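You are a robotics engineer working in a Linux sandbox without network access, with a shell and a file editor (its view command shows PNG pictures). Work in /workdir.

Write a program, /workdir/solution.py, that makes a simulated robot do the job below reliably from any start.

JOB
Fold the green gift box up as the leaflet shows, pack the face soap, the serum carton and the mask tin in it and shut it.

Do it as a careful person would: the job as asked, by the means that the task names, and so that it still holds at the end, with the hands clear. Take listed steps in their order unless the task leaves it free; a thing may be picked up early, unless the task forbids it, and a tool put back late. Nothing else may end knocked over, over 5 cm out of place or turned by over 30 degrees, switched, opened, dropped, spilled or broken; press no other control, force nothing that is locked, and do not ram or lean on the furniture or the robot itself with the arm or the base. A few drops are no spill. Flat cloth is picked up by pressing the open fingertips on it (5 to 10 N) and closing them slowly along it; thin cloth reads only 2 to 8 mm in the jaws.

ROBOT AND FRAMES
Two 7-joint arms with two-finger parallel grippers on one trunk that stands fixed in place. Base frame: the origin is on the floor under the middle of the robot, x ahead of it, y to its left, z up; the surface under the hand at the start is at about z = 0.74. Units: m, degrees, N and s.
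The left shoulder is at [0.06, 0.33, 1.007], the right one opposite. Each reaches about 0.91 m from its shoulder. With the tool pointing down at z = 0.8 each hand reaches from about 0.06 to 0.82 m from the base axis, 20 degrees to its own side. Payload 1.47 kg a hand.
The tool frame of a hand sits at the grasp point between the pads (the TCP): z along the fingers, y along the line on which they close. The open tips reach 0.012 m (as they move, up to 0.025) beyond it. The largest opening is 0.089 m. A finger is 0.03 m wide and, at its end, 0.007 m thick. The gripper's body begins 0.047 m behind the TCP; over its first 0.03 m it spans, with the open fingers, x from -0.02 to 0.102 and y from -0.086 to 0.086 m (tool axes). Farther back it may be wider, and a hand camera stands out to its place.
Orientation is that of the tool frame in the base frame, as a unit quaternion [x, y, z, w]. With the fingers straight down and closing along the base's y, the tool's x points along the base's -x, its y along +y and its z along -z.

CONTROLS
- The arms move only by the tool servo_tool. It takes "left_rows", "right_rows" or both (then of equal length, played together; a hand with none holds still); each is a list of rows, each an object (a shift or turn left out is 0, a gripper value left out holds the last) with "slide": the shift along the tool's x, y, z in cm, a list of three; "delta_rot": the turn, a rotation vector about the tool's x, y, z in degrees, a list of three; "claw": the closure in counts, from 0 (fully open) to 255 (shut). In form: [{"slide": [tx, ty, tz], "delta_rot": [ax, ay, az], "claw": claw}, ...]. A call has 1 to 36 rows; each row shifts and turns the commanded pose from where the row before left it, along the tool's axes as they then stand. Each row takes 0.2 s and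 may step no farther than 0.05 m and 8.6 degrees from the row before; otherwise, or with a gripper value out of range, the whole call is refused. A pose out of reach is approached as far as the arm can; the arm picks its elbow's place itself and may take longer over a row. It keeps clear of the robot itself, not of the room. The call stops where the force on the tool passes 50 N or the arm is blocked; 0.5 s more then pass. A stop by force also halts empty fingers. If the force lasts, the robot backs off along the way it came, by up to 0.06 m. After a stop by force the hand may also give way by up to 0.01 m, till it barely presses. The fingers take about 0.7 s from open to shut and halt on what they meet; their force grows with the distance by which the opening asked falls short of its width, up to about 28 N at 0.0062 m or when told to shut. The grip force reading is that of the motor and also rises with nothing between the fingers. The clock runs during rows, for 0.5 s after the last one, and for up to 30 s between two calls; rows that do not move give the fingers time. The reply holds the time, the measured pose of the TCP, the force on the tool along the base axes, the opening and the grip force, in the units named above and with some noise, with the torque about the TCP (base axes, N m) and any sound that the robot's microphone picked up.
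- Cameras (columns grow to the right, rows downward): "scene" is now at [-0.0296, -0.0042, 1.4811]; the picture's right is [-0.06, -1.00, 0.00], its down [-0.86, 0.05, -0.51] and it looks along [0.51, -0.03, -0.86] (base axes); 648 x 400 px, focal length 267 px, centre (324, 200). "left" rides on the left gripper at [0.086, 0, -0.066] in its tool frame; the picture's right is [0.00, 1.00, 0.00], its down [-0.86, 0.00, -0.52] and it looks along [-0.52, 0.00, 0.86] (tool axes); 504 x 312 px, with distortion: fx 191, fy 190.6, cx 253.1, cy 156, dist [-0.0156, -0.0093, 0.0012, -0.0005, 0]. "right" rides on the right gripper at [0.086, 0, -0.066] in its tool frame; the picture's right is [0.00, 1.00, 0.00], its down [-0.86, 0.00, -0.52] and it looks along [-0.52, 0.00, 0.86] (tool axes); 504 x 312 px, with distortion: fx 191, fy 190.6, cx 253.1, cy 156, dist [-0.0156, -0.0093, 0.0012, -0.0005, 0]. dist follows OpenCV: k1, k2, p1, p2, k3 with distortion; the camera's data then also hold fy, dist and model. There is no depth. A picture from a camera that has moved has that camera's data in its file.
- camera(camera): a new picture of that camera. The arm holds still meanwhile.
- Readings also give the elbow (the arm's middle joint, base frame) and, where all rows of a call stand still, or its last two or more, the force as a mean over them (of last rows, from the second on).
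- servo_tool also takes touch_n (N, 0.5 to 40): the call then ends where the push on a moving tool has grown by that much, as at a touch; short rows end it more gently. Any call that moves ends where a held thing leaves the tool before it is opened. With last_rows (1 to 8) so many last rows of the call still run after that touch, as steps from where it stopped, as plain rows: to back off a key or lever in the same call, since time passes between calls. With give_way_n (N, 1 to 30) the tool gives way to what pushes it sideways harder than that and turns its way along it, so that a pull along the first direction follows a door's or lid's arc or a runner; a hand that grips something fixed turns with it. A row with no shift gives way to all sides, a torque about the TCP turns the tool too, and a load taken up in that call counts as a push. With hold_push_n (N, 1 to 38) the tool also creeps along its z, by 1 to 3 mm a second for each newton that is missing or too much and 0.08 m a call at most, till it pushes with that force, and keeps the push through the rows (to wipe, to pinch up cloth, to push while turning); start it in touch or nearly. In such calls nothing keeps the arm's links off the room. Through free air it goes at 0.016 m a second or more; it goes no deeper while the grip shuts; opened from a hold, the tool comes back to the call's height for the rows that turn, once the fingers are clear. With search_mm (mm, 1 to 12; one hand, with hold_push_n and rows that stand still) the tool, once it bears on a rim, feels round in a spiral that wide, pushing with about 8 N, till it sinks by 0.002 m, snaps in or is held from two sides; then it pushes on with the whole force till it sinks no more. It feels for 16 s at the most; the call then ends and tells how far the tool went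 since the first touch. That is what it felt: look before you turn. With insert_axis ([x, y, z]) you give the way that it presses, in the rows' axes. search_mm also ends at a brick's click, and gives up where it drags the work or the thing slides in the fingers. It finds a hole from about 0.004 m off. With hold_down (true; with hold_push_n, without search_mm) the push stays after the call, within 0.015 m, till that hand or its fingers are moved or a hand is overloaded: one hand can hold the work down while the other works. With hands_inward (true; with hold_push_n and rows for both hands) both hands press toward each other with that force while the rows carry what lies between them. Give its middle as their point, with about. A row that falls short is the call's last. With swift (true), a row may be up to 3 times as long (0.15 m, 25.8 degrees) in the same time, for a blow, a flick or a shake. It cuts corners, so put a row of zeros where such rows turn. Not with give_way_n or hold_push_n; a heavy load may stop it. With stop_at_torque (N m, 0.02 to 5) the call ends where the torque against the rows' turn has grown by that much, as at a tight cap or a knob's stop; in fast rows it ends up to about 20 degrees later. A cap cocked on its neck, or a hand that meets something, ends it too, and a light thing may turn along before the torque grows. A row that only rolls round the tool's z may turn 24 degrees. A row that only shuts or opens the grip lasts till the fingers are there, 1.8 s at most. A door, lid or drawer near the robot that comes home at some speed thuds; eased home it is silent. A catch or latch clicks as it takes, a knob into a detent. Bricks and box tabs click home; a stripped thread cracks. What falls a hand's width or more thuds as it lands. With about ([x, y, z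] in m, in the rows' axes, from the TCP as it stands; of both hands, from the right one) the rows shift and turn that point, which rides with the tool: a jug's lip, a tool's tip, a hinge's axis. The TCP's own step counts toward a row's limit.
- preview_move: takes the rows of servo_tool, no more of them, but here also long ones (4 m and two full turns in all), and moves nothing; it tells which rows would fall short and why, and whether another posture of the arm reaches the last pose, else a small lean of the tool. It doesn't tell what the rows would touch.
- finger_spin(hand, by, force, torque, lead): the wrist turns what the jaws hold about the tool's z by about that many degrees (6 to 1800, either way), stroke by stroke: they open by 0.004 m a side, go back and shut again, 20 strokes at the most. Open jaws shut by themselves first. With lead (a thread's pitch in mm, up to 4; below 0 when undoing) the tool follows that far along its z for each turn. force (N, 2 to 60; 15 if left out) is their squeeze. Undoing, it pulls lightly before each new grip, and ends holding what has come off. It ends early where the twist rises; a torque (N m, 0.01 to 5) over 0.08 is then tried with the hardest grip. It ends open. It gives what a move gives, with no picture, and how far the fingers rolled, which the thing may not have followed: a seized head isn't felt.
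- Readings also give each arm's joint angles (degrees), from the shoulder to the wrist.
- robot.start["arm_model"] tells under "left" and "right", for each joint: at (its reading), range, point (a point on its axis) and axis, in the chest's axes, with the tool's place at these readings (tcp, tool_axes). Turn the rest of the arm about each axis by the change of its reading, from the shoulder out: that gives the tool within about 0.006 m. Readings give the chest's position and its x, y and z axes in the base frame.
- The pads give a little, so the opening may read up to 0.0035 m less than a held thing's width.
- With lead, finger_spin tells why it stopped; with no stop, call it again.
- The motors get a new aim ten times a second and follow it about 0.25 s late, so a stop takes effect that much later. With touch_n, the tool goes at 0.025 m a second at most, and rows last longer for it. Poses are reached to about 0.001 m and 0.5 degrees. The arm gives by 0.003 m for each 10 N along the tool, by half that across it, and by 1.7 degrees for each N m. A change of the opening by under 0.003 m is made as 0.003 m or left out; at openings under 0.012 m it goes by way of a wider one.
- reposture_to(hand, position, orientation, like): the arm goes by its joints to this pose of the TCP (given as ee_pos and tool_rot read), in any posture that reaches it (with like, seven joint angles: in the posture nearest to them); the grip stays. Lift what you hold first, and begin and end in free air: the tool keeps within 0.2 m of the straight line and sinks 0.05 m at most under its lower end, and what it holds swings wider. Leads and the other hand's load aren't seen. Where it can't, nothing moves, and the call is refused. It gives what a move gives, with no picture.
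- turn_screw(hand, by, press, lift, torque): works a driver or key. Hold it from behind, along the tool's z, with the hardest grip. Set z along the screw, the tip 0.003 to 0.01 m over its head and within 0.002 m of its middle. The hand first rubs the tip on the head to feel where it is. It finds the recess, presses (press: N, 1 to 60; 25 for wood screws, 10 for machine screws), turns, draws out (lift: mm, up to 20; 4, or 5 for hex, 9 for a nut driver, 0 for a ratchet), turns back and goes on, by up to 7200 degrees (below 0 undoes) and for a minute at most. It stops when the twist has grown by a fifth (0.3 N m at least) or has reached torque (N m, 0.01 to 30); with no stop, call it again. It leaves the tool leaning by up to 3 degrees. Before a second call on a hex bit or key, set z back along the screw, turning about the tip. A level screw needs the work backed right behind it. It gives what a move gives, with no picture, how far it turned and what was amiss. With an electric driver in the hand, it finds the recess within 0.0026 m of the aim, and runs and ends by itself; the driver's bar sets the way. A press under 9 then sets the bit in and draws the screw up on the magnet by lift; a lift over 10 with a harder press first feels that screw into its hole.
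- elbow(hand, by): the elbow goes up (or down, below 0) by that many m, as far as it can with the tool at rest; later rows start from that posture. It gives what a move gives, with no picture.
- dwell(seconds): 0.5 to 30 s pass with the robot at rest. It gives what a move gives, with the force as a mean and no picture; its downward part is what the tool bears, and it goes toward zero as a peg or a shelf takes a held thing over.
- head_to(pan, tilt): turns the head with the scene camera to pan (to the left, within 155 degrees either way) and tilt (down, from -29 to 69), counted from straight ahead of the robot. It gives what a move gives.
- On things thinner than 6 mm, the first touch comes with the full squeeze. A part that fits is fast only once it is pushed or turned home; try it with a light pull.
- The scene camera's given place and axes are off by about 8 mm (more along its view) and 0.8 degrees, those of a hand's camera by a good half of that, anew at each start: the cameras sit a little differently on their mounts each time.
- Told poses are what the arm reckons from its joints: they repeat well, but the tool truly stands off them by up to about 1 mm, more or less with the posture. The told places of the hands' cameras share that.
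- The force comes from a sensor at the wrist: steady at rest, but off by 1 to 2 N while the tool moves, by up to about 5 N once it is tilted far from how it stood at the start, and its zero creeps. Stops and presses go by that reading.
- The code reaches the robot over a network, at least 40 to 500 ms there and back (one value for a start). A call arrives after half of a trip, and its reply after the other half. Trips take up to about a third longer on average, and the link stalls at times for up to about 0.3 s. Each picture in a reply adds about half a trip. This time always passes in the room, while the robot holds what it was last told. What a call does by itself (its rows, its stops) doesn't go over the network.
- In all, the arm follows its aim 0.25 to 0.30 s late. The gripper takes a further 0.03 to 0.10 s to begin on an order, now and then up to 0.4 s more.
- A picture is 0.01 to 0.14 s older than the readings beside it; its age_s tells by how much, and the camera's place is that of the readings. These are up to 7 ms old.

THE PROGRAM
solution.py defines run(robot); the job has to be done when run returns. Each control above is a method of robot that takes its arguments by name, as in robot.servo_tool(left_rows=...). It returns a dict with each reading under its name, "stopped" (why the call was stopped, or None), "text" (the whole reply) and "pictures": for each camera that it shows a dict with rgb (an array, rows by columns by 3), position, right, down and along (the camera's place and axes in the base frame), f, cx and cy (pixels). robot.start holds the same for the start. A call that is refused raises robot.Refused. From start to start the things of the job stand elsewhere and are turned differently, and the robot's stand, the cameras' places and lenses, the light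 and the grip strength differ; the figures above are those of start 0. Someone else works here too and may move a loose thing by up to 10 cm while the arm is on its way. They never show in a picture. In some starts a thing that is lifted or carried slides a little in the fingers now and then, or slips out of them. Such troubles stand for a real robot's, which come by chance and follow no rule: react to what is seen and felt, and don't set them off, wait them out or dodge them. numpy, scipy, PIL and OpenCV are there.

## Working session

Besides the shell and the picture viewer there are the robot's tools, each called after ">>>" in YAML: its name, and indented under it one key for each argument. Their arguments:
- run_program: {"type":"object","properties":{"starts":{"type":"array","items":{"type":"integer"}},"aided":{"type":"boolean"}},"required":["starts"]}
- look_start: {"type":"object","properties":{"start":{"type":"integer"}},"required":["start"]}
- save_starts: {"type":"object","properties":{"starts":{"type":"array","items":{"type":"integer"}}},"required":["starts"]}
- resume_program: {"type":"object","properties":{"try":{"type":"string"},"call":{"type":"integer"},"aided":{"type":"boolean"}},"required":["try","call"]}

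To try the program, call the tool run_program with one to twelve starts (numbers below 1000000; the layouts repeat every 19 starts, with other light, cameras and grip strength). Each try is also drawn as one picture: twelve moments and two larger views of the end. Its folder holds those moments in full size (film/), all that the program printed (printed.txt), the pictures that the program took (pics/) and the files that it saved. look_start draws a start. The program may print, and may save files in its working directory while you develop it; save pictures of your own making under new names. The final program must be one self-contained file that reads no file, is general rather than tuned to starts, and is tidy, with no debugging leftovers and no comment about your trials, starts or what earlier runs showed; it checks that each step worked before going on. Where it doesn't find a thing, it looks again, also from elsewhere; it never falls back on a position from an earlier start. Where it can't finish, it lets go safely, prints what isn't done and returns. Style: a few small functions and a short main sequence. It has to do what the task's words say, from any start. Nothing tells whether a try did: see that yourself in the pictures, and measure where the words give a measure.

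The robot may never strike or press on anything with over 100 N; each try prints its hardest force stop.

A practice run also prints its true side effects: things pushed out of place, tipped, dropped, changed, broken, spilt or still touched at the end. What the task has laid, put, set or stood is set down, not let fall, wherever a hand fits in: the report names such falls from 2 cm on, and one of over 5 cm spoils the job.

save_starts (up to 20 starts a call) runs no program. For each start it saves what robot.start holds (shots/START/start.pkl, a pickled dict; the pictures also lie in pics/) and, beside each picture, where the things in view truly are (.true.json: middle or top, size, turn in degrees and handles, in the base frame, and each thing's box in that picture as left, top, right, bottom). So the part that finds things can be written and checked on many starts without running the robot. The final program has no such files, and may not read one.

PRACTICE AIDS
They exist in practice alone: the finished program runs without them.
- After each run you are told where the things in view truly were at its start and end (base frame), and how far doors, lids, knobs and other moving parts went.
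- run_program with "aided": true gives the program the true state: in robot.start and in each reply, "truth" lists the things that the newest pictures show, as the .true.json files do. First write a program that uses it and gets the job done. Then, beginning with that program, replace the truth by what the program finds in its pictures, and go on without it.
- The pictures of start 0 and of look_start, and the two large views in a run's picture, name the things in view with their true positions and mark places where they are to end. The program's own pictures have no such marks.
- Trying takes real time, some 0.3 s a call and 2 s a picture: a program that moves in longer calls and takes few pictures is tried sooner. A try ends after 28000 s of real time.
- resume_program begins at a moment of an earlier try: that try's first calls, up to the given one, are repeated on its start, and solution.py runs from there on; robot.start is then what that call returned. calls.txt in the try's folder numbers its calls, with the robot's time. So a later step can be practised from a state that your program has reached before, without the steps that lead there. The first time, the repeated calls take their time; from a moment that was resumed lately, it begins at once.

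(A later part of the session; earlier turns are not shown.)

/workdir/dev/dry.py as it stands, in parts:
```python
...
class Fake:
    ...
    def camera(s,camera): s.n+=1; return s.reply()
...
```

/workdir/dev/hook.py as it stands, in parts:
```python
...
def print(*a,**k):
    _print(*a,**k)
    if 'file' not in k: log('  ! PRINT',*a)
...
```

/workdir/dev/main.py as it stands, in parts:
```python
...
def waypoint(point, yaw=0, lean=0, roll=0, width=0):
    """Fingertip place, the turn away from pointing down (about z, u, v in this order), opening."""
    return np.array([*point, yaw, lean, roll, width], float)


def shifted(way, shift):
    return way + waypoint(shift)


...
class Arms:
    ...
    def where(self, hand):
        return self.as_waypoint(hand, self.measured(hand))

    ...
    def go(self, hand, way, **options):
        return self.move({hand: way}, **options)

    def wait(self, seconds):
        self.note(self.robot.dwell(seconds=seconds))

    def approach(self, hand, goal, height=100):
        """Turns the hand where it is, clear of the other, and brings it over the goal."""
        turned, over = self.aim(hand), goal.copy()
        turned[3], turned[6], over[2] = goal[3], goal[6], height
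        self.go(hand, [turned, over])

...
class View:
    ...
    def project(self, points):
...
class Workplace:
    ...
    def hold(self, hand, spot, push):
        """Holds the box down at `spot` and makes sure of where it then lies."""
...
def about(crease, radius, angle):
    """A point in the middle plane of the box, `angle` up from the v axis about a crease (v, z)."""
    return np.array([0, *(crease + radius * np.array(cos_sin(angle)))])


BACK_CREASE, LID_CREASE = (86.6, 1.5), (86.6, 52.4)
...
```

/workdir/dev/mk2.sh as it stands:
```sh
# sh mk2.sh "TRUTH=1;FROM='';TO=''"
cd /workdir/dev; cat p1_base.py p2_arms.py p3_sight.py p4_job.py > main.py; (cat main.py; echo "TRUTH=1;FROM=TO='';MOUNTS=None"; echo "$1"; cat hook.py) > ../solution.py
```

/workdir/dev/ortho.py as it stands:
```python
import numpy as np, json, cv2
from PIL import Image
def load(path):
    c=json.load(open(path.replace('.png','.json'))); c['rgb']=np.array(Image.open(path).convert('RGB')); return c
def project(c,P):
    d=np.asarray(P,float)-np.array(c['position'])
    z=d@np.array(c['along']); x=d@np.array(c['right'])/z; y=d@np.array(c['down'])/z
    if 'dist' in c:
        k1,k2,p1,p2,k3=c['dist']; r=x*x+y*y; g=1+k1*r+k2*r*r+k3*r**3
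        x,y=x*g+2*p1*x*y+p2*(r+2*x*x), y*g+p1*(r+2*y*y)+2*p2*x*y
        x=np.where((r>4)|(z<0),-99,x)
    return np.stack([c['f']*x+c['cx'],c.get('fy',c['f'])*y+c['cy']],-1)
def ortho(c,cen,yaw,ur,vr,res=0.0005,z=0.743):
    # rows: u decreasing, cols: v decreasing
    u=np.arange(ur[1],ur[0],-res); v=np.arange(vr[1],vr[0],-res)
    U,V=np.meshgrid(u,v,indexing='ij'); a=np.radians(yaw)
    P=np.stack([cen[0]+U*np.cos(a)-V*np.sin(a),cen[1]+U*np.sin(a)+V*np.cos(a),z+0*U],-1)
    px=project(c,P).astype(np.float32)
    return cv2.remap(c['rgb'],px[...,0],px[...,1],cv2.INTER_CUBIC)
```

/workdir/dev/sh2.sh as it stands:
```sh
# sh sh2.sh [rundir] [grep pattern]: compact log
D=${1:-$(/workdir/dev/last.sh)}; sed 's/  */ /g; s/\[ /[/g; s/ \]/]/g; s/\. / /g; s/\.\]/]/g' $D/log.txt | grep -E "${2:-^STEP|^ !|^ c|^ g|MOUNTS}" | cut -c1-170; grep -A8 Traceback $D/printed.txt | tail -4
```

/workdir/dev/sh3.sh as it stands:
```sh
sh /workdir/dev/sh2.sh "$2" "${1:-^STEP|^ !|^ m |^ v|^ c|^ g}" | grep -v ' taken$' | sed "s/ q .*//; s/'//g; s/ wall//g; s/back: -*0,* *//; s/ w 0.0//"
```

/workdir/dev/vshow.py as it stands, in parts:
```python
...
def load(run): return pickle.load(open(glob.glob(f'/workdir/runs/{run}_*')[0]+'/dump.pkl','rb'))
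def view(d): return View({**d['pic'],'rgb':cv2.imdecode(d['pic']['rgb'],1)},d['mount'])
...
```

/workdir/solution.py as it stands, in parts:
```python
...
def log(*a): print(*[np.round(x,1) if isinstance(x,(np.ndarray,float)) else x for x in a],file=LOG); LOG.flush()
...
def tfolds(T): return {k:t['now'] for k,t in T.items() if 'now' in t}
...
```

>>> run_program:
  starts: [23,26,27,28,31]
  aided: true

```text
start 23: the program ran to its end; ended at 876 s after 416 calls; force stops 1, the hardest at 50 N; side effects: none; picture: runs/062_start23/film.png
truly, at the start (base frame, m): green gift box middle [0.493, 0.227, 0.741], turned 19.0 degrees; face soap middle [0.426, -0.127, 0.754], turned -74.0 degrees; green gift box inside top [0.492, 0.228, 0.743], turned 19.0 degrees; serum carton middle [0.51, -0.112, 0.755], turned -85.0 degrees; mask tin middle [0.593, -0.097, 0.754], turned -80.0 degrees; white goods tray middle [0.51, -0.112, 0.745], turned -80.0 degrees; green gift box left side middle [0.378, 0.186, 0.741], turned to 0.0 degrees (shut 90.0, open 0.0); green gift box left back ear middle [0.341, 0.292, 0.741], turned to 0.0 degrees (shut 90.0, open 0.0); green gift box left front ear middle [0.415, 0.08, 0.741], turned to -0.0 degrees (shut 90.0, open 0.0); green gift box back wall middle [0.456, 0.333, 0.741], turned to -0.0 degrees (shut 90.0, open 0.0); green gift box front wall middle [0.53, 0.121, 0.741], turned to -0.0 degrees (shut 90.0, open 0.0); green gift box wall top middle [0.539, 0.093, 0.741], turned to -0.0 degrees (shut 90.0, open 0.0); green gift box inner wall middle [0.549, 0.067, 0.741], turned to -0.0 degrees (shut 90.0, open 0.0); green gift box right side middle [0.608, 0.267, 0.741], turned to 0.0 degrees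 (shut 90.0, open 0.0); green gift box left lid wing middle [0.314, 0.4, 0.741], turned to 0.0 degrees (shut 90.0, open 0.0); green gift box right back ear middle [0.571, 0.372, 0.741], turned to 0.0 degrees (shut 90.0, open 0.0)
truly, at the end (base frame, m): white goods tray middle [0.51, -0.112, 0.745], turned -80.0 degrees; green gift box wall top middle [0.467, 0.001, 0.792], turned to 91.9 degrees (shut 90.0, open 0.0); towel middle [0.722, -0.338, 0.761], its own corners [[0.633, -0.307, 0.743], [0.756, -0.382, 0.743], [0.866, -0.358, 0.743], [0.64, -0.27, 0.743]], 26% lying open; green gift box front wall middle [0.467, -0.003, 0.767], turned to 89.4 degrees (shut 90.0, open 0.0); green gift box inner wall middle [0.467, 0.004, 0.767], turned to 87.3 degrees (shut 90.0, open 0.0); green gift box lid flap middle [0.467, 0.009, 0.767], turned to 86.0 degrees (shut 90.0, open 0.0); green gift box lid middle [0.466, 0.091, 0.79], turned to 93.8 degrees (shut 90.0, open 0.0); green gift box right side middle [0.563, 0.085, 0.767], turned to 89.6 degrees (shut 90.0, open 0.0); green gift box right lid wing middle [0.556, 0.089, 0.771], turned to 95.9 degrees (shut 90.0, open 0.0); green gift box back wall middle [0.465, 0.172, 0.767], turned to 87.6 degrees (shut 90.0, open 0.0); green gift box left lid wing middle [0.376, 0.087, 0.771], turned to 95.8 degrees (shut 90.0, open 0.0); green gift box left side middle [0.37, 0.083, 0.767], turned to 89.6 degrees (shut 90.0, open 0.0)
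truly, parts that move: green gift box left side turns from 90 (shut) to 0 (open) degrees: 0 at the start, 0 to 159.2 on the way, 89.6 at the end; green gift box left back ear turns from 90 (shut) to 0 (open) degrees: 0 at the start, -72.9 to 160.6 on the way, 89.5 at the end; green gift box left front ear turns from 90 (shut) to 0 (open) degrees: -0 at the start, -66.8 to 155.9 on the way, 89.6 at the end; green gift box back wall turns from 90 (shut) to 0 (open) degrees: -0 at the start, -1.2 to 90.5 on the way, 87.6 at the end; green gift box front wall turns from 90 (shut) to 0 (open) degrees: -0 at the start, -0 to 90.4 on the way, 89.4 at the end; green gift box wall top turns from 90 (shut) to 0 (open) degrees: -0 at the start, -0 to 93.8 on the way, 91.9 at the end; green gift box inner wall turns from 90 (shut) to 0 (open) degrees: -0 at the start, -0 to 110.2 on the way, 87.3 at the end; green gift box right side turns from 90 (shut) to 0 (open) degrees: 0 at the start, 0 to 159.3 on the way, 89.6 at the end
folding the far side: stopped in row 7 (right hand): the force on the tool passed its limit at 50 N (the readings are from after the stop); the commanded pose is now the measured one
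packing the serum carton: the serum carton is not in the hand

start 26: the program ran to its end; ended at 863 s after 392 calls; force stops 0; side effects: none; picture: runs/062_start26/film.png
truly, at the start (base frame, m): green gift box middle [0.513, 0.113, 0.741], turned 0.0 degrees; face soap middle [0.398, -0.279, 0.754], turned -91.0 degrees; green gift box inside top [0.513, 0.114, 0.743], turned 0.0 degrees; serum carton middle [0.482, -0.29, 0.755], turned -102.0 degrees; mask tin middle [0.567, -0.3, 0.754], turned -97.0 degrees; white goods tray middle [0.482, -0.29, 0.745], turned -97.0 degrees; green gift box left side middle [0.39, 0.113, 0.741], turned to 0.0 degrees (shut 90.0, open 0.0); green gift box front wall middle [0.513, 0.0, 0.741], turned to -0.0 degrees (shut 90.0, open 0.0); green gift box left front ear middle [0.391, 0.0, 0.741], turned to -0.0 degrees (shut 90.0, open 0.0); green gift box wall top middle [0.513, -0.028, 0.741], turned to -0.0 degrees (shut 90.0, open 0.0); green gift box back wall middle [0.512, 0.225, 0.741], turned to -0.0 degrees (shut 90.0, open 0.0); green gift box inner wall middle [0.513, -0.057, 0.741], turned to -0.0 degrees (shut 90.0, open 0.0); green gift box left back ear middle [0.39, 0.224, 0.741], turned to 0.0 degrees (shut 90.0, open 0.0); green gift box right side middle [0.635, 0.113, 0.741], turned to 0.0 degrees (shut 90.0, open 0.0); green gift box right front ear middle [0.635, 0.0, 0.741], turned to -0.0 degrees (shut 90.0, open 0.0); green gift box right back ear middle [0.634, 0.225, 0.741], turned to 0.0 degrees (shut 90.0, open 0.0)
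truly, at the end (base frame, m): white goods tray middle [0.482, -0.29, 0.745], turned -97.0 degrees; green gift box wall top middle [0.47, -0.06, 0.792], turned to 91.9 degrees (shut 90.0, open 0.0); green gift box front wall middle [0.47, -0.064, 0.767], turned to 89.4 degrees (shut 90.0, open 0.0); green gift box inner wall middle [0.47, -0.056, 0.767], turned to 87.3 degrees (shut 90.0, open 0.0); green gift box lid flap middle [0.47, -0.052, 0.768], turned to 86.2 degrees (shut 90.0, open 0.0); green gift box lid middle [0.468, 0.03, 0.791], turned to 93.5 degrees (shut 90.0, open 0.0); green gift box right side middle [0.565, 0.026, 0.767], turned to 89.8 degrees (shut 90.0, open 0.0); green gift box right lid wing middle [0.557, 0.03, 0.771], turned to 97.0 degrees (shut 90.0, open 0.0); green gift box left lid wing middle [0.378, 0.025, 0.771], turned to 97.0 degrees (shut 90.0, open 0.0); green gift box left side middle [0.371, 0.02, 0.767], turned to 89.8 degrees (shut 90.0, open 0.0); towel middle [0.722, -0.488, 0.761], its own corners [[0.633, -0.456, 0.743], [0.756, -0.531, 0.743], [0.867, -0.508, 0.743], [0.64, -0.42, 0.743]], 26% lying open
truly, parts that move: green gift box left side turns from 90 (shut) to 0 (open) degrees: 0 at the start, 0 to 159.2 on the way, 89.8 at the end; green gift box front wall turns from 90 (shut) to 0 (open) degrees: -0 at the start, -0 to 90.2 on the way, 89.4 at the end; green gift box left front ear turns from 90 (shut) to 0 (open) degrees: -0 at the start, -65.5 to 156.3 on the way, 89.6 at the end; green gift box wall top turns from 90 (shut) to 0 (open) degrees: -0 at the start, -0.1 to 95.7 on the way, 91.9 at the end; green gift box back wall turns from 90 (shut) to 0 (open) degrees: -0 at the start, -2.2 to 90.5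 on the way, 87.6 at the end; green gift box inner wall turns from 90 (shut) to 0 (open) degrees: -0 at the start, -0 to 109.2 on the way, 87.3 at the end; green gift box left back ear turns from 90 (shut) to 0 (open) degrees: 0 at the start, -73 to 161 on the way, 89.5 at the end; green gift box right side turns from 90 (shut) to 0 (open) degrees: 0 at the start, 0 to 159.2 on the way, 89.8 at the end

start 27: the program ran to its end; ended at 878 s after 386 calls; force stops 0; side effects: none; picture: runs/062_start27/film.png
truly, at the start (base frame, m): green gift box middle [0.403, 0.211, 0.741], turned 8.0 degrees; face soap middle [0.299, -0.158, 0.754], turned -90.0 degrees; green gift box inside top [0.403, 0.213, 0.743], turned 8.0 degrees; serum carton middle [0.384, -0.167, 0.755], turned -101.0 degrees; mask tin middle [0.468, -0.176, 0.754], turned -96.0 degrees; green gift box front wall middle [0.419, 0.1, 0.741], turned to -0.0 degrees (shut 90.0, open 0.0); green gift box wall top middle [0.423, 0.071, 0.741], turned to -0.0 degrees (shut 90.0, open 0.0); green gift box right side middle [0.525, 0.228, 0.741], turned to 0.0 degrees (shut 90.0, open 0.0); green gift box right front ear middle [0.54, 0.116, 0.741], turned to -0.0 degrees (shut 90.0, open 0.0); green gift box inner wall middle [0.427, 0.043, 0.741], turned to -0.0 degrees (shut 90.0, open 0.0); green gift box left side middle [0.282, 0.194, 0.741], turned to 0.0 degrees (shut 90.0, open 0.0); green gift box back wall middle [0.388, 0.322, 0.741], turned to -0.0 degrees (shut 90.0, open 0.0); green gift box left front ear middle [0.298, 0.083, 0.741], turned to -0.0 degrees (shut 90.0, open 0.0); green gift box right back ear middle [0.509, 0.338, 0.741], turned to 0.0 degrees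 (shut 90.0, open 0.0); gift box leaflet middle [0.708, 0.211, 0.873], turned -89.0 degrees; green gift box left back ear middle [0.267, 0.305, 0.741], turned to 0.0 degrees (shut 90.0, open 0.0)
truly, at the end (base frame, m): towel middle [0.622, -0.388, 0.761], its own corners [[0.533, -0.356, 0.743], [0.656, -0.431, 0.743], [0.766, -0.408, 0.743], [0.54, -0.32, 0.743]], 26% lying open; white goods tray middle [0.384, -0.167, 0.745], turned -96.0 degrees; green gift box wall top middle [0.402, -0.056, 0.792], turned to 91.9 degrees (shut 90.0, open 0.0); green gift box front wall middle [0.402, -0.059, 0.767], turned to 89.4 degrees (shut 90.0, open 0.0); green gift box inner wall middle [0.402, -0.052, 0.767], turned to 87.3 degrees (shut 90.0, open 0.0); green gift box lid flap middle [0.402, -0.047, 0.768], turned to 86.2 degrees (shut 90.0, open 0.0); green gift box right side middle [0.498, 0.029, 0.767], turned to 89.8 degrees (shut 90.0, open 0.0); green gift box right lid wing middle [0.491, 0.033, 0.771], turned to 96.1 degrees (shut 90.0, open 0.0); green gift box lid middle [0.401, 0.035, 0.791], turned to 93.5 degrees (shut 90.0, open 0.0); green gift box left lid wing middle [0.311, 0.031, 0.771], turned to 96.0 degrees (shut 90.0, open 0.0); green gift box left side middle [0.304, 0.027, 0.767], turned to 89.8 degrees (shut 90.0, open 0.0); gift box leaflet middle [0.708, 0.211, 0.873], turned -89.0 degrees
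truly, parts that move: green gift box front wall turns from 90 (shut) to 0 (open) degrees: -0 at the start, -0 to 90.5 on the way, 89.4 at the end; green gift box wall top turns from 90 (shut) to 0 (open) degrees: -0 at the start, -0 to 97 on the way, 91.9 at the end; green gift box right side turns from 90 (shut) to 0 (open) degrees: 0 at the start, 0 to 159.3 on the way, 89.8 at the end; green gift box right front ear turns from 90 (shut) to 0 (open) degrees: -0 at the start, -73.1 to 161 on the way, 89.6 at the end; green gift box inner wall turns from 90 (shut) to 0 (open) degrees: -0 at the start, -0 to 109 on the way, 87.3 at the end; green gift box left side turns from 90 (shut) to 0 (open) degrees: 0 at the start, 0 to 159.4 on the way, 89.8 at the end; green gift box back wall turns from 90 (shut) to 0 (open) degrees: -0 at the start, -2.4 to 90.5 on the way, 87.6 at the end; green gift box left front ear turns from 90 (shut) to 0 (open) degrees: -0 at the start, -67.4 to 157.5 on the way, 89.6 at the end

start 28: the program ran to its end; ended at 820 s after 389 calls; force stops 0; side effects: none; picture: runs/062_start28/film.png
truly, at the start (base frame, m): green gift box middle [0.507, 0.128, 0.741], turned 4.0 degrees; face soap middle [0.436, -0.239, 0.754], turned -83.0 degrees; green gift box inside top [0.507, 0.13, 0.743], turned 4.0 degrees; serum carton middle [0.521, -0.238, 0.755], turned -94.0 degrees; mask tin middle [0.606, -0.238, 0.754], turned -89.0 degrees; white goods tray middle [0.521, -0.238, 0.745], turned -89.0 degrees; green gift box left side middle [0.385, 0.12, 0.741], turned to 0.0 degrees (shut 90.0, open 0.0); green gift box back wall middle [0.5, 0.24, 0.741], turned to -0.0 degrees (shut 90.0, open 0.0); green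 gift box front wall middle [0.514, 0.016, 0.741], turned to -0.0 degrees (shut 90.0, open 0.0); green gift box left back ear middle [0.379, 0.232, 0.741], turned to 0.0 degrees (shut 90.0, open 0.0); green gift box wall top middle [0.516, -0.013, 0.741], turned to -0.0 degrees (shut 90.0, open 0.0); green gift box left front ear middle [0.393, 0.008, 0.741], turned to -0.0 degrees (shut 90.0, open 0.0); green gift box right side middle [0.629, 0.136, 0.741], turned to 0.0 degrees (shut 90.0, open 0.0); green gift box inner wall middle [0.518, -0.041, 0.741], turned to -0.0 degrees (shut 90.0, open 0.0); green gift box right back ear middle [0.622, 0.247, 0.741], turned to 0.0 degrees (shut 90.0, open 0.0); green gift box right front ear middle [0.636, 0.023, 0.741], turned to -0.0 degrees (shut 90.0, open 0.0)
truly, at the end (base frame, m): white goods tray middle [0.521, -0.238, 0.745], turned -89.0 degrees; green gift box wall top middle [0.47, -0.059, 0.792], turned to 91.5 degrees (shut 90.0, open 0.0); green gift box front wall middle [0.47, -0.062, 0.767], turned to 89.4 degrees (shut 90.0, open 0.0); green gift box inner wall middle [0.47, -0.055, 0.767], turned to 87.7 degrees (shut 90.0, open 0.0); green gift box lid flap middle [0.47, -0.051, 0.768], turned to 86.2 degrees (shut 90.0, open 0.0); green gift box lid middle [0.469, 0.032, 0.791], turned to 93.5 degrees (shut 90.0, open 0.0); green gift box right side middle [0.566, 0.026, 0.767], turned to 89.9 degrees (shut 90.0, open 0.0); green gift box right lid wing middle [0.559, 0.03, 0.771], turned to 95.7 degrees (shut 90.0, open 0.0); towel middle [0.722, -0.438, 0.761], its own corners [[0.633, -0.406, 0.743], [0.756, -0.481, 0.743], [0.867, -0.458, 0.743], [0.64, -0.37, 0.743]], 26% lying open; green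 gift box left lid wing middle [0.38, 0.027, 0.771], turned to 97.6 degrees (shut 90.0, open 0.0); green gift box left side middle [0.373, 0.023, 0.767], turned to 89.9 degrees (shut 90.0, open 0.0); green gift box back wall middle [0.468, 0.112, 0.767], turned to 87.6 degrees (shut 90.0, open 0.0)
truly, parts that move: green gift box left side turns from 90 (shut) to 0 (open) degrees: 0 at the start, 0 to 159.4 on the way, 89.9 at the end; green gift box back wall turns from 90 (shut) to 0 (open) degrees: -0 at the start, -1.8 to 90.5 on the way, 87.6 at the end; green gift box front wall turns from 90 (shut) to 0 (open) degrees: -0 at the start, -0 to 90.4 on the way, 89.4 at the end; green gift box left back ear turns from 90 (shut) to 0 (open) degrees: 0 at the start, -73.5 to 158.2 on the way, 89.5 at the end; green gift box wall top turns from 90 (shut) to 0 (open) degrees: -0 at the start, -0 to 97.2 on the way, 91.5 at the end; green gift box left front ear turns from 90 (shut) to 0 (open) degrees: -0 at the start, -66.7 to 156.4 on the way, 89.6 at the end; green gift box right side turns from 90 (shut) to 0 (open) degrees: 0 at the start, 0 to 158.8 on the way, 89.9 at the end; green gift box inner wall turns from 90 (shut) to 0 (open) degrees: -0 at the start, -0 to 109.3 on the way, 87.7 at the end

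start 31: the program ran to its end; ended at 870 s after 389 calls; force stops 0; side effects: none; picture: runs/062_start31/film.png
truly, at the start (base frame, m): green gift box middle [0.397, 0.253, 0.741], turned -14.0 degrees; face soap middle [0.294, -0.146, 0.754], turned -78.0 degrees; green gift box inside top [0.398, 0.255, 0.743], turned -14.0 degrees; serum carton middle [0.378, -0.137, 0.755], turned -89.0 degrees; mask tin middle [0.463, -0.129, 0.754], turned -84.0 degrees; green gift box right side middle [0.516, 0.223, 0.741], turned to 0.0 degrees (shut 90.0, open 0.0); green gift box back wall middle [0.425, 0.362, 0.741], turned to -0.0 degrees (shut 90.0, open 0.0); green gift box right back ear middle [0.543, 0.331, 0.741], turned to 0.0 degrees (shut 90.0, open 0.0); green gift box front wall middle [0.37, 0.144, 0.741], turned to -0.0 degrees (shut 90.0, open 0.0); green gift box right front ear middle [0.488, 0.114, 0.741], turned to -0.0 degrees (shut 90.0, open 0.0); green gift box wall top middle [0.362, 0.116, 0.741], turned to -0.0 degrees (shut 90.0, open 0.0); green gift box left side middle [0.279, 0.283, 0.741], turned to 0.0 degrees (shut 90.0, open 0.0); green gift box inner wall middle [0.355, 0.089, 0.741], turned to -0.0 degrees (shut 90.0, open 0.0); green gift box left back ear middle [0.307, 0.392, 0.741], turned to 0.0 degrees (shut 90.0, open 0.0); green gift box left front ear middle [0.251, 0.174, 0.741], turned to -0.0 degrees (shut 90.0, open 0.0); white goods tray middle [0.378, -0.137, 0.745], turned -84.0 degrees
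truly, at the end (base frame, m): towel middle [0.622, -0.338, 0.761], its own corners [[0.533, -0.306, 0.743], [0.656, -0.381, 0.743], [0.766, -0.358, 0.743], [0.54, -0.27, 0.743]], 26% lying open; white goods tray middle [0.378, -0.137, 0.745], turned -84.0 degrees; green gift box wall top middle [0.414, -0.018, 0.792], turned to 90.6 degrees (shut 90.0, open 0.0); green gift box inner wall middle [0.414, -0.014, 0.767], turned to 88.6 degrees (shut 90.0, open 0.0); green gift box lid flap middle [0.414, -0.009, 0.768], turned to 86.1 degrees (shut 90.0, open 0.0); green gift box right side middle [0.509, 0.068, 0.767], turned to 89.7 degrees (shut 90.0, open 0.0); green gift box right lid wing middle [0.502, 0.072, 0.771], turned to 96.9 degrees (shut 90.0, open 0.0); green gift box lid middle [0.412, 0.073, 0.791], turned to 93.6 degrees (shut 90.0, open 0.0); green gift box back wall middle [0.411, 0.154, 0.767], turned to 87.6 degrees (shut 90.0, open 0.0); green gift box left lid wing middle [0.322, 0.068, 0.771], turned to 95.1 degrees (shut 90.0, open 0.0); green gift box left side middle [0.316, 0.064, 0.767], turned to 89.7 degrees (shut 90.0, open 0.0)
truly, parts that move: green gift box right side turns from 90 (shut) to 0 (open) degrees: 0 at the start, 0 to 159.3 on the way, 89.7 at the end; green gift box back wall turns from 90 (shut) to 0 (open) degrees: -0 at the start, -2.2 to 90.5 on the way, 87.6 at the end; green gift box right back ear turns from 90 (shut) to 0 (open) degrees: 0 at the start, -69.7 to 157.6 on the way, 89.5 at the end; green gift box front wall turns from 90 (shut) to 0 (open) degrees: -0 at the start, -0 to 90.5 on the way, 89.4 at the end; green gift box right front ear turns from 90 (shut) to 0 (open) degrees: -0 at the start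, -73.1 to 159.4 on the way, 89.6 at the end; green gift box wall top turns from 90 (shut) to 0 (open) degrees: -0 at the start, -0.3 to 94.9 on the way, 90.6 at the end; green gift box left side turns from 90 (shut) to 0 (open) degrees: 0 at the start, 0 to 159.6 on the way, 89.7 at the end; green gift box inner wall turns from 90 (shut) to 0 (open) degrees: -0 at the start, -0 to 127.9 on the way, 88.6 at the end
```

```bash
cd /workdir/dev; sh sum.sh 062 | grep -v "joint 7\|heard" | sed 's/ [a-z]*@[0-9]* / /g; s/ [a-z]*@[0-9]* / /g' | cut -c1-220; sh sh3.sh '' /workdir/runs/062_start23 | awk '/STEP folding the far side/,/PRINT/' | cut -c1-130 | tail -14; for r in 23 26 27 28 31; do grep -E "^  g" ../runs/062_start$r/log.txt | sed 's/  */ /g; s/\[ /[/g' | awk '{k[$3]=$0} END{for(i in k) printf "%s | ", k[i]}' | sed 's/ g [0-9]* //g; s/\[[^]]*\] true//g'; echo; done
```

```text
062_start23 ffs@67 fffe@165 bbtt@237:e4 fnw@246:e4 ffw@273:e4 ft@299:e4 rbw@325:e4 pfs@342:e5 psc@356:e5 pmt@380:e5 sl@394:e5
   nbe=-39,89 ns=92,89 nfe=-36,86 fbe=-38,89 fs=92,87,90 ffe=-39,89 iw=30,86,87 fw=46,90 wt=31,94,92 nwg=96 fwg=96 t=54,86 bw=31,88 l=94
   ! ffs 81 stopped in row 7 (right hand): the force on the tool passed its limit at 50 N (the readings are from after the stop); the 
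   ! ffs PRINT folding the far side: stopped in row 7 (right hand): the force on the tool passed its limit at 50 N (the readings are f
   ! psc PRINT packing the serum carton: the serum carton is not in the hand
062_start26 ffs@75 fffe@153 fnw@232 pfs@328 sl@370
   nbe=-40,90 ns=92,88,90 nfe=-35,87,90 ffe=-39,89 fs=92,88,86,90 fbe=-38,89 iw=15,86,87 wt=46,94,92 fw=47,90 nwg=97 fwg=97 t=55,86 bw=31,88 l=94
062_start27 ffs@67 fffe@146 fnw@226 pfs@322 sl@364
   nbe=-40,89 ns=93,88,90 nfe=-37,88,90 fbe=-38,90 ffe=-39,90 fs=92,88,90 iw=17,86 wt=45,93 fw=46,90 nwg=96 fwg=96 t=55,86 bw=31,88 l=94
062_start28 ffs@67 fffe@147 fnw@229:e4 pfs@325 sl@367:e4
   nbe=-40,88,90 ns=92,88,90 nfe=-36,87,90 ffe=-38,89 fs=92,87,90 fbe=-37,89 iw=13,86 wt=46,93 fw=46,90 nwg=98 fwg=96 t=54,86 bw=30,88 l=94
062_start31 ffs@70 fffe@148 fnw@229 pfs@325 sl@367
   nbe=-40,89 ns=93,88,90 nfe=-37,90 fbe=-38,88 ffe=-40,89 fs=92,88,86,90 iw=57,86,88 wt=7,93,91 fw=45,90 nwg=96 fwg=98 t=55,86 bw=31,88 l=94
 m 70 R [-11.9 -10.2 100.2] e [0.1 -0.1 0.2] F [1.8 -0.7 0.9]
 m 71 R [-12 -10 17.2] e [-0.1 0.1 0.3] F [1.9 -0.7 0.9]
 m 72 R [-10.8 -11.7 11.3] e [1.2 2.3 9.2] F [-0.6 -3.1 13.1]
 m 73 R [-10.8 -11.8 11.3] e [-2.5 7 18.2] F [-6.5 -2.1 25.9]
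 m 74 R [-10.9 -11.9 11.3] e [-2.3 9 21.8] F [-6.2 -0.6 30.3]
 m 75 R [-10.8 -11.9 11.3] e [-2.2 9.5 23.3] F [-6.6 -1.2 31.8]
 c 76 true [464 228 0.6] err [1.3 -1.9 0.5] 
 m 77 L [171.6 24.9 100.3] e [-0.4 -0.1 0.3] F [-0.1 -0.3 0.6]
 m 78 L [171.1 24.8 6.5] e [-1 -0.2 0.4] F [-0.4 -0.5 0.4]
 m 79 L [172.2 24.6 2.1] e [0.1 -0.3 1] F [-0.3 -0.4 0.4]
 m 80 L [171.9 24.5 1.6] e [-0.2 -0.5 2] F [-0.4 -0.1 3.4]
 ! 81 stopped in row 7 (right hand): the force on the tool passed its limit at 50 N (the readings are from after the stop); the co
 m 81 L [160.5 25 3.5] e [0 0 0] F [-0.8 -0.7 0.7]
 ! PRINT folding the far side: stopped in row 7 (right hand): the force on the tool passed its limit at 50 N (the readings are fro
mask  [-27.2 50.2 13.5 10.3 0. ] | serum  [42.4 8.4 14.5 -0.7 0. ] | face  [-35.9 -20.5 13.5 0.3 0. ] | 
mask  [-26.7 51.1 13.3 -11.2 0. ] | serum  [41.7 7.7 14.3 -0.1 0. ] | face  [-34.6 -21.6 13.3 0.8 0. ] | 
mask  [-27.6 50.8 13.5 -7. 0. ] | serum  [42.6 7.2 14.5 0. 0. ] | face  [-33.9 -24.2 13.5 0. 0. ] | 
mask  [-27.5 50. 13.4 -0.1 0. ] | serum  [40.8 6.7 14.4 -0.1 0. ] | face  [-35.9 -22.9 13.4 -0.1 0. ] | 
mask  [-28. 49. 13.4 4.8 0. ] | serum  [40.9 4.5 14.4 -0.2 0. ] | face  [-35.6 -25. 13.4 0.8 0. ] | 
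```

```bash
cd /workdir; ls tmp | head -30; ls pics | head; cat dev/leaf.py | head -20
```

```text
a.png
b.png
log.txt
m.png
m0.png
m1.png
import json,numpy as np,sys
from ortho import *
# leaflet pose: truth where listed; otherwise from its foot line in the scene picture (ortho view saved for reading off)
L={}
ims=[]
for i in range(19):
    for c in ('scene','left','right'):
        for t in json.load(open(f'../shots/{i}/pics/000_{c}.true.json'))['things']:
            if t['name']=='gift box leaflet': L[i]=[*t['centre'][:2],t['yaw']]
    BP=np.load('boxposes.npy')[i]
    im=ortho(load(f'../shots/{i}/pics/000_scene.png'),BP[:2],np.degrees(BP[2]),(-.3,.4),(-.4,.42),0.0025,0.741).copy()
    for u in (-.2,.2,.25,.3): cv2.line(im,(0,int((.4-u)/.0025)),(400,int((.4-u)/.0025)),(255,0,0),1)
    cv2.putText(im,str(i),(5,20),0,.7,(255,255,0),2); ims.append(im)
ims.append(ims[0]*0)
Image.fromarray(np.vstack([np.hstack(ims[k*5:k*5+5]) for k in range(4)])).save('../tmp/a.png')
json.dump(L,open('leaf.json','w')); print(L)
```

```bash
cd /workdir/dev; python3 - <<'E'
from vshow import *
import json
# rectified leaflet from the survey's hand views of run 062_start27 (leaflet middle .708,.211,.873 yaw -89)
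D=pickle.load(open('/workdir/runs/062_start27/dump.pkl','rb'))
best=None
c=np.array([708,211,873.])
for d in D:
    if d['cam']=='scene': continue
    v=view(d); ax=np.array(v.picture['along']); to=c-v.eye; dist=np.linalg.norm(to)
    p=v.project(c)
    if to@ax>0 and 60<p[0]<440 and 40<p[1]<270: print(d['n'],d['cam'],int(dist),p.astype(int))
d=[d for d in D if d['cam']=='scene'][2]; v=view(d)
a,b=np.meshgrid(np.arange(-190,190,.5),np.arange(-150,150,.5))
t=np.radians(20); P=c+a[...,None]*np.array([0,-1,0])+b[...,None]*np.array([-np.sin(t),0,-np.cos(t)])
px=v.project(P).astype(np.float32); im=cv2.remap(np.ascontiguousarray(v.picture['rgb'][...,::-1]),px[...,0],px[...,1],cv2.INTER_CUBIC)
cv2.imwrite('/workdir/tmp/m.png',im)
E
ls /workdir/runs/001*/pics | head -20
```

```text
ls: cannot access '/workdir/runs/001*/pics': No such file or directory
```

View /workdir/tmp/m.png

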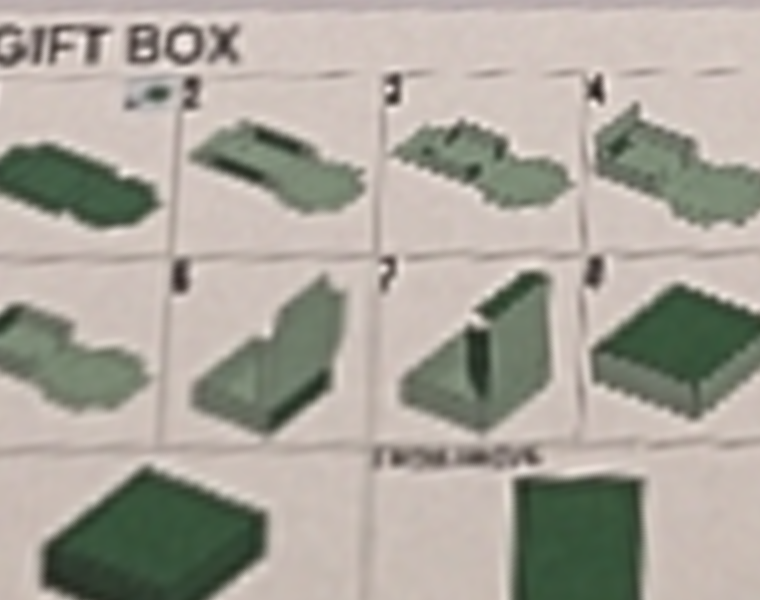

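```bash
cd /workdir/dev; for p in 1_base 2_arms 3_sight 4_job; do cp p$p.py okA_p$p.py; done; cp main.py okA_main.py
grep MOUNTS ../runs/062_start27/log.txt | sed 's/MOUNTS //; s/ z .*//' > m27.txt; sh mk2.sh "TRUTH=0;FROM='packing';MOUNTS=$(cat m27.txt)"; cat >> ../solution.py <<'E'
def T(work,tag):
    work.robot.camera(camera='scene'); t=G['now']; log('  t',tag,{k:v for k,v in tfolds(t).items() if k in('back wall','lid','tuck')},[t[k]['centre'] for k in ('green gift box','wall top') if k in t])
def exp(work):
    arms=work.arms
    def top(a,r=150): return waypoint(about(BACK_CREASE,r,a)+about((0,0),4,a+90),0,-25)
    work.hold("right", waypoint((0, -20, 3), -90, 35), (0, 0, -15))
    arms.approach('left',top(40),170); arms.go('left',[top(a) for a in (40,30,20,10,5,1,0)],step=10)
    T(work,'flat'); arms.wait(3)
    arms.go('left',[top(a) for a in (10,20,30,45)],step=10); arms.wait(1); T(work,'free')
    arms.go('left',[top(a) for a in (40,30,20,10,5,1,0,-1)],step=10); arms.wait(20)
    arms.go('left',[top(a) for a in (10,20,30,45)],step=10); arms.wait(1); T(work,'free after 20 s')
    arms.go('left',[top(a) for a in (40,30,20,10,5,1,0,-2)],step=10)
    arms.go('right',[shifted(arms.where('right'),120*Z)],step=10); arms.wait(1); T(work,'lid held')
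    arms.go('left',[top(a) for a in (10,20,30,45)],step=10); arms.wait(1); T(work,'both free')
    return lambda:True
_s2=steps
def steps():
    next(_s2()); yield 'exp',exp
E
```

```text
(no output)
```

>>> resume_program:
  try: "062_start27"
  call: 322
  aided: true

```text
start 27: the program ran to its end; ended at 819 s after 32 calls; force stops 1, the hardest at 64 N; side effects: none; picture: runs/063_start27/film.png
truly, at the start (base frame, m): green gift box middle [0.403, 0.211, 0.741], turned 8.0 degrees; face soap middle [0.299, -0.158, 0.754], turned -90.0 degrees; green gift box inside top [0.403, 0.213, 0.743], turned 8.0 degrees; serum carton middle [0.384, -0.167, 0.755], turned -101.0 degrees; mask tin middle [0.468, -0.176, 0.754], turned -96.0 degrees; green gift box front wall middle [0.419, 0.1, 0.741], turned to -0.0 degrees (shut 90.0, open 0.0); green gift box wall top middle [0.423, 0.071, 0.741], turned to -0.0 degrees (shut 90.0, open 0.0); green gift box right side middle [0.525, 0.228, 0.741], turned to 0.0 degrees (shut 90.0, open 0.0); green gift box right front ear middle [0.54, 0.116, 0.741], turned to -0.0 degrees (shut 90.0, open 0.0); green gift box inner wall middle [0.427, 0.043, 0.741], turned to -0.0 degrees (shut 90.0, open 0.0); green gift box left side middle [0.282, 0.194, 0.741], turned to 0.0 degrees (shut 90.0, open 0.0); green gift box back wall middle [0.388, 0.322, 0.741], turned to -0.0 degrees (shut 90.0, open 0.0); green gift box left front ear middle [0.298, 0.083, 0.741], turned to -0.0 degrees (shut 90.0, open 0.0); green gift box right back ear middle [0.509, 0.338, 0.741], turned to 0.0 degrees (shut 90.0, open 0.0); gift box leaflet middle [0.708, 0.211, 0.873], turned -89.0 degrees; green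 gift box left back ear middle [0.267, 0.305, 0.741], turned to 0.0 degrees (shut 90.0, open 0.0)
truly, at the end (base frame, m): green gift box middle [0.405, 0.025, 0.741], turned 1.0 degrees; face soap middle [0.299, -0.158, 0.754], turned -90.0 degrees; green gift box inside top [0.405, 0.027, 0.743], turned 1.0 degrees; serum carton middle [0.384, -0.167, 0.755], turned -101.0 degrees; mask tin middle [0.468, -0.176, 0.754], turned -96.0 degrees; green gift box lid flap middle [0.399, 0.338, 0.758], turned to 52.3 degrees (shut 90.0, open 0.0); green gift box right front ear middle [0.473, -0.057, 0.767], turned to 89.6 degrees (shut 90.0, open 0.0); green gift box wall top middle [0.406, -0.059, 0.793], turned to 86.6 degrees (shut 90.0, open 0.0); towel middle [0.622, -0.388, 0.761], its own corners [[0.533, -0.356, 0.743], [0.656, -0.431, 0.743], [0.766, -0.408, 0.743], [0.54, -0.32, 0.743]], 26% lying open; white goods tray middle [0.384, -0.167, 0.745], turned -96.0 degrees; green gift box front wall middle [0.406, -0.062, 0.767], turned to 89.4 degrees (shut 90.0, open 0.0); green gift box inner wall middle [0.406, -0.055, 0.768], turned to 92.6 degrees (shut 90.0, open 0.0); green gift box left front ear middle [0.339, -0.06, 0.767], turned to 89.6 degrees (shut 90.0, open 0.0); green gift box right side middle [0.501, 0.027, 0.767], turned to 89.8 degrees (shut 90.0, open 0.0); green gift box right lid wing middle [0.49, 0.249, 0.761], turned to 97.7 degrees (shut 90.0, open 0.0); green gift box left lid wing middle [0.311, 0.246, 0.761], turned to 94.8 degrees (shut 90.0, open 0.0)
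truly, parts that move: green gift box front wall turns from 90 (shut) to 0 (open) degrees: -0 at the start, -0 to 90.4 on the way, 89.4 at the end; green gift box wall top turns from 90 (shut) to 0 (open) degrees: -0 at the start, -0 to 95.5 on the way, 86.6 at the end; green gift box right side turns from 90 (shut) to 0 (open) degrees: 0 at the start, 0 to 159.3 on the way, 89.8 at the end; green gift box right front ear turns from 90 (shut) to 0 (open) degrees: -0 at the start, -73.1 to 160.2 on the way, 89.6 at the end; green gift box inner wall turns from 90 (shut) to 0 (open) degrees: -0 at the start, -0 to 100.4 on the way, 92.6 at the end; green gift box left side turns from 90 (shut) to 0 (open) degrees: 0 at the start, 0 to 159.4 on the way, 89.8 at the end; green gift box back wall turns from 90 (shut) to 0 (open) degrees: -0 at the start, -1.3 to 79.6 on the way, 0.3 at the end; green gift box left front ear turns from 90 (shut) to 0 (open) degrees: -0 at the start, -67.4 to 157.2 on the way, 89.6 at the end
```

```bash
cd /workdir/dev; sh sh3.sh '^ !|^ t|^ m.* L' | cut -c1-170 | head -30
```

```text
 m 10 L [-1 197.9 170.2] e [-0.9 -1 0.2] F [-0.7 -0.2 -0.4]
 m 11 L [-0.4 236.1 6.1] e [-0.4 -0.4 0.6] F [-1.2 -0.2 0]
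 t flat {lid: -2.9, tuck: 52.3} [[0.404, 0.025, 0.741], [0.406, -0.058, 0.793]]
 m 14 L [-0.5 190.1 111.2] e [-0.4 0.3 0.8] F [-1.4 -0.6 -0.2]
 t free {lid: -2.9} [[0.404, 0.025, 0.741], [0.406, -0.058, 0.793]]
 m 17 L [-0.2 236 4.8] e [-0.2 -0.6 1.9] F [-1.6 -0.4 2.3]
 m 19 L [-0 189.2 110.7] e [-0 -0.6 0.3] F [-1.2 -0.7 -0.3]
 t free after 20 s {lid: -1.4} [[0.405, 0.025, 0.741], [0.406, -0.059, 0.793]]
 m 22 L [-0 236.7 3.7] e [-0 0.1 3.4] F [-3.7 0.4 7.7]
 t lid held {lid: -0.0, tuck: 52.3, .0} [[0.405, 0.025, 0.742], [0.406, -0.059, 0.793]]
 m 26 L [-0.3 190.2 111.2] e [-0.2 0.4 0.8] F [-1 -0.5 -0.3]
 t both free {lid: -0.4, .3} [[0.405, 0.025, 0.741], [0.406, -0.059, 0.793]]
 m 29 L [-13.6 471.4 219.6] e [0.5 0.7 -0.5] F [-1 -0.3 -0.1]
 m 30 L [-13.7 471.4 219.6] e [0.5 0.5 -0.4] F [-0.8 -0.4 -0.1]
```

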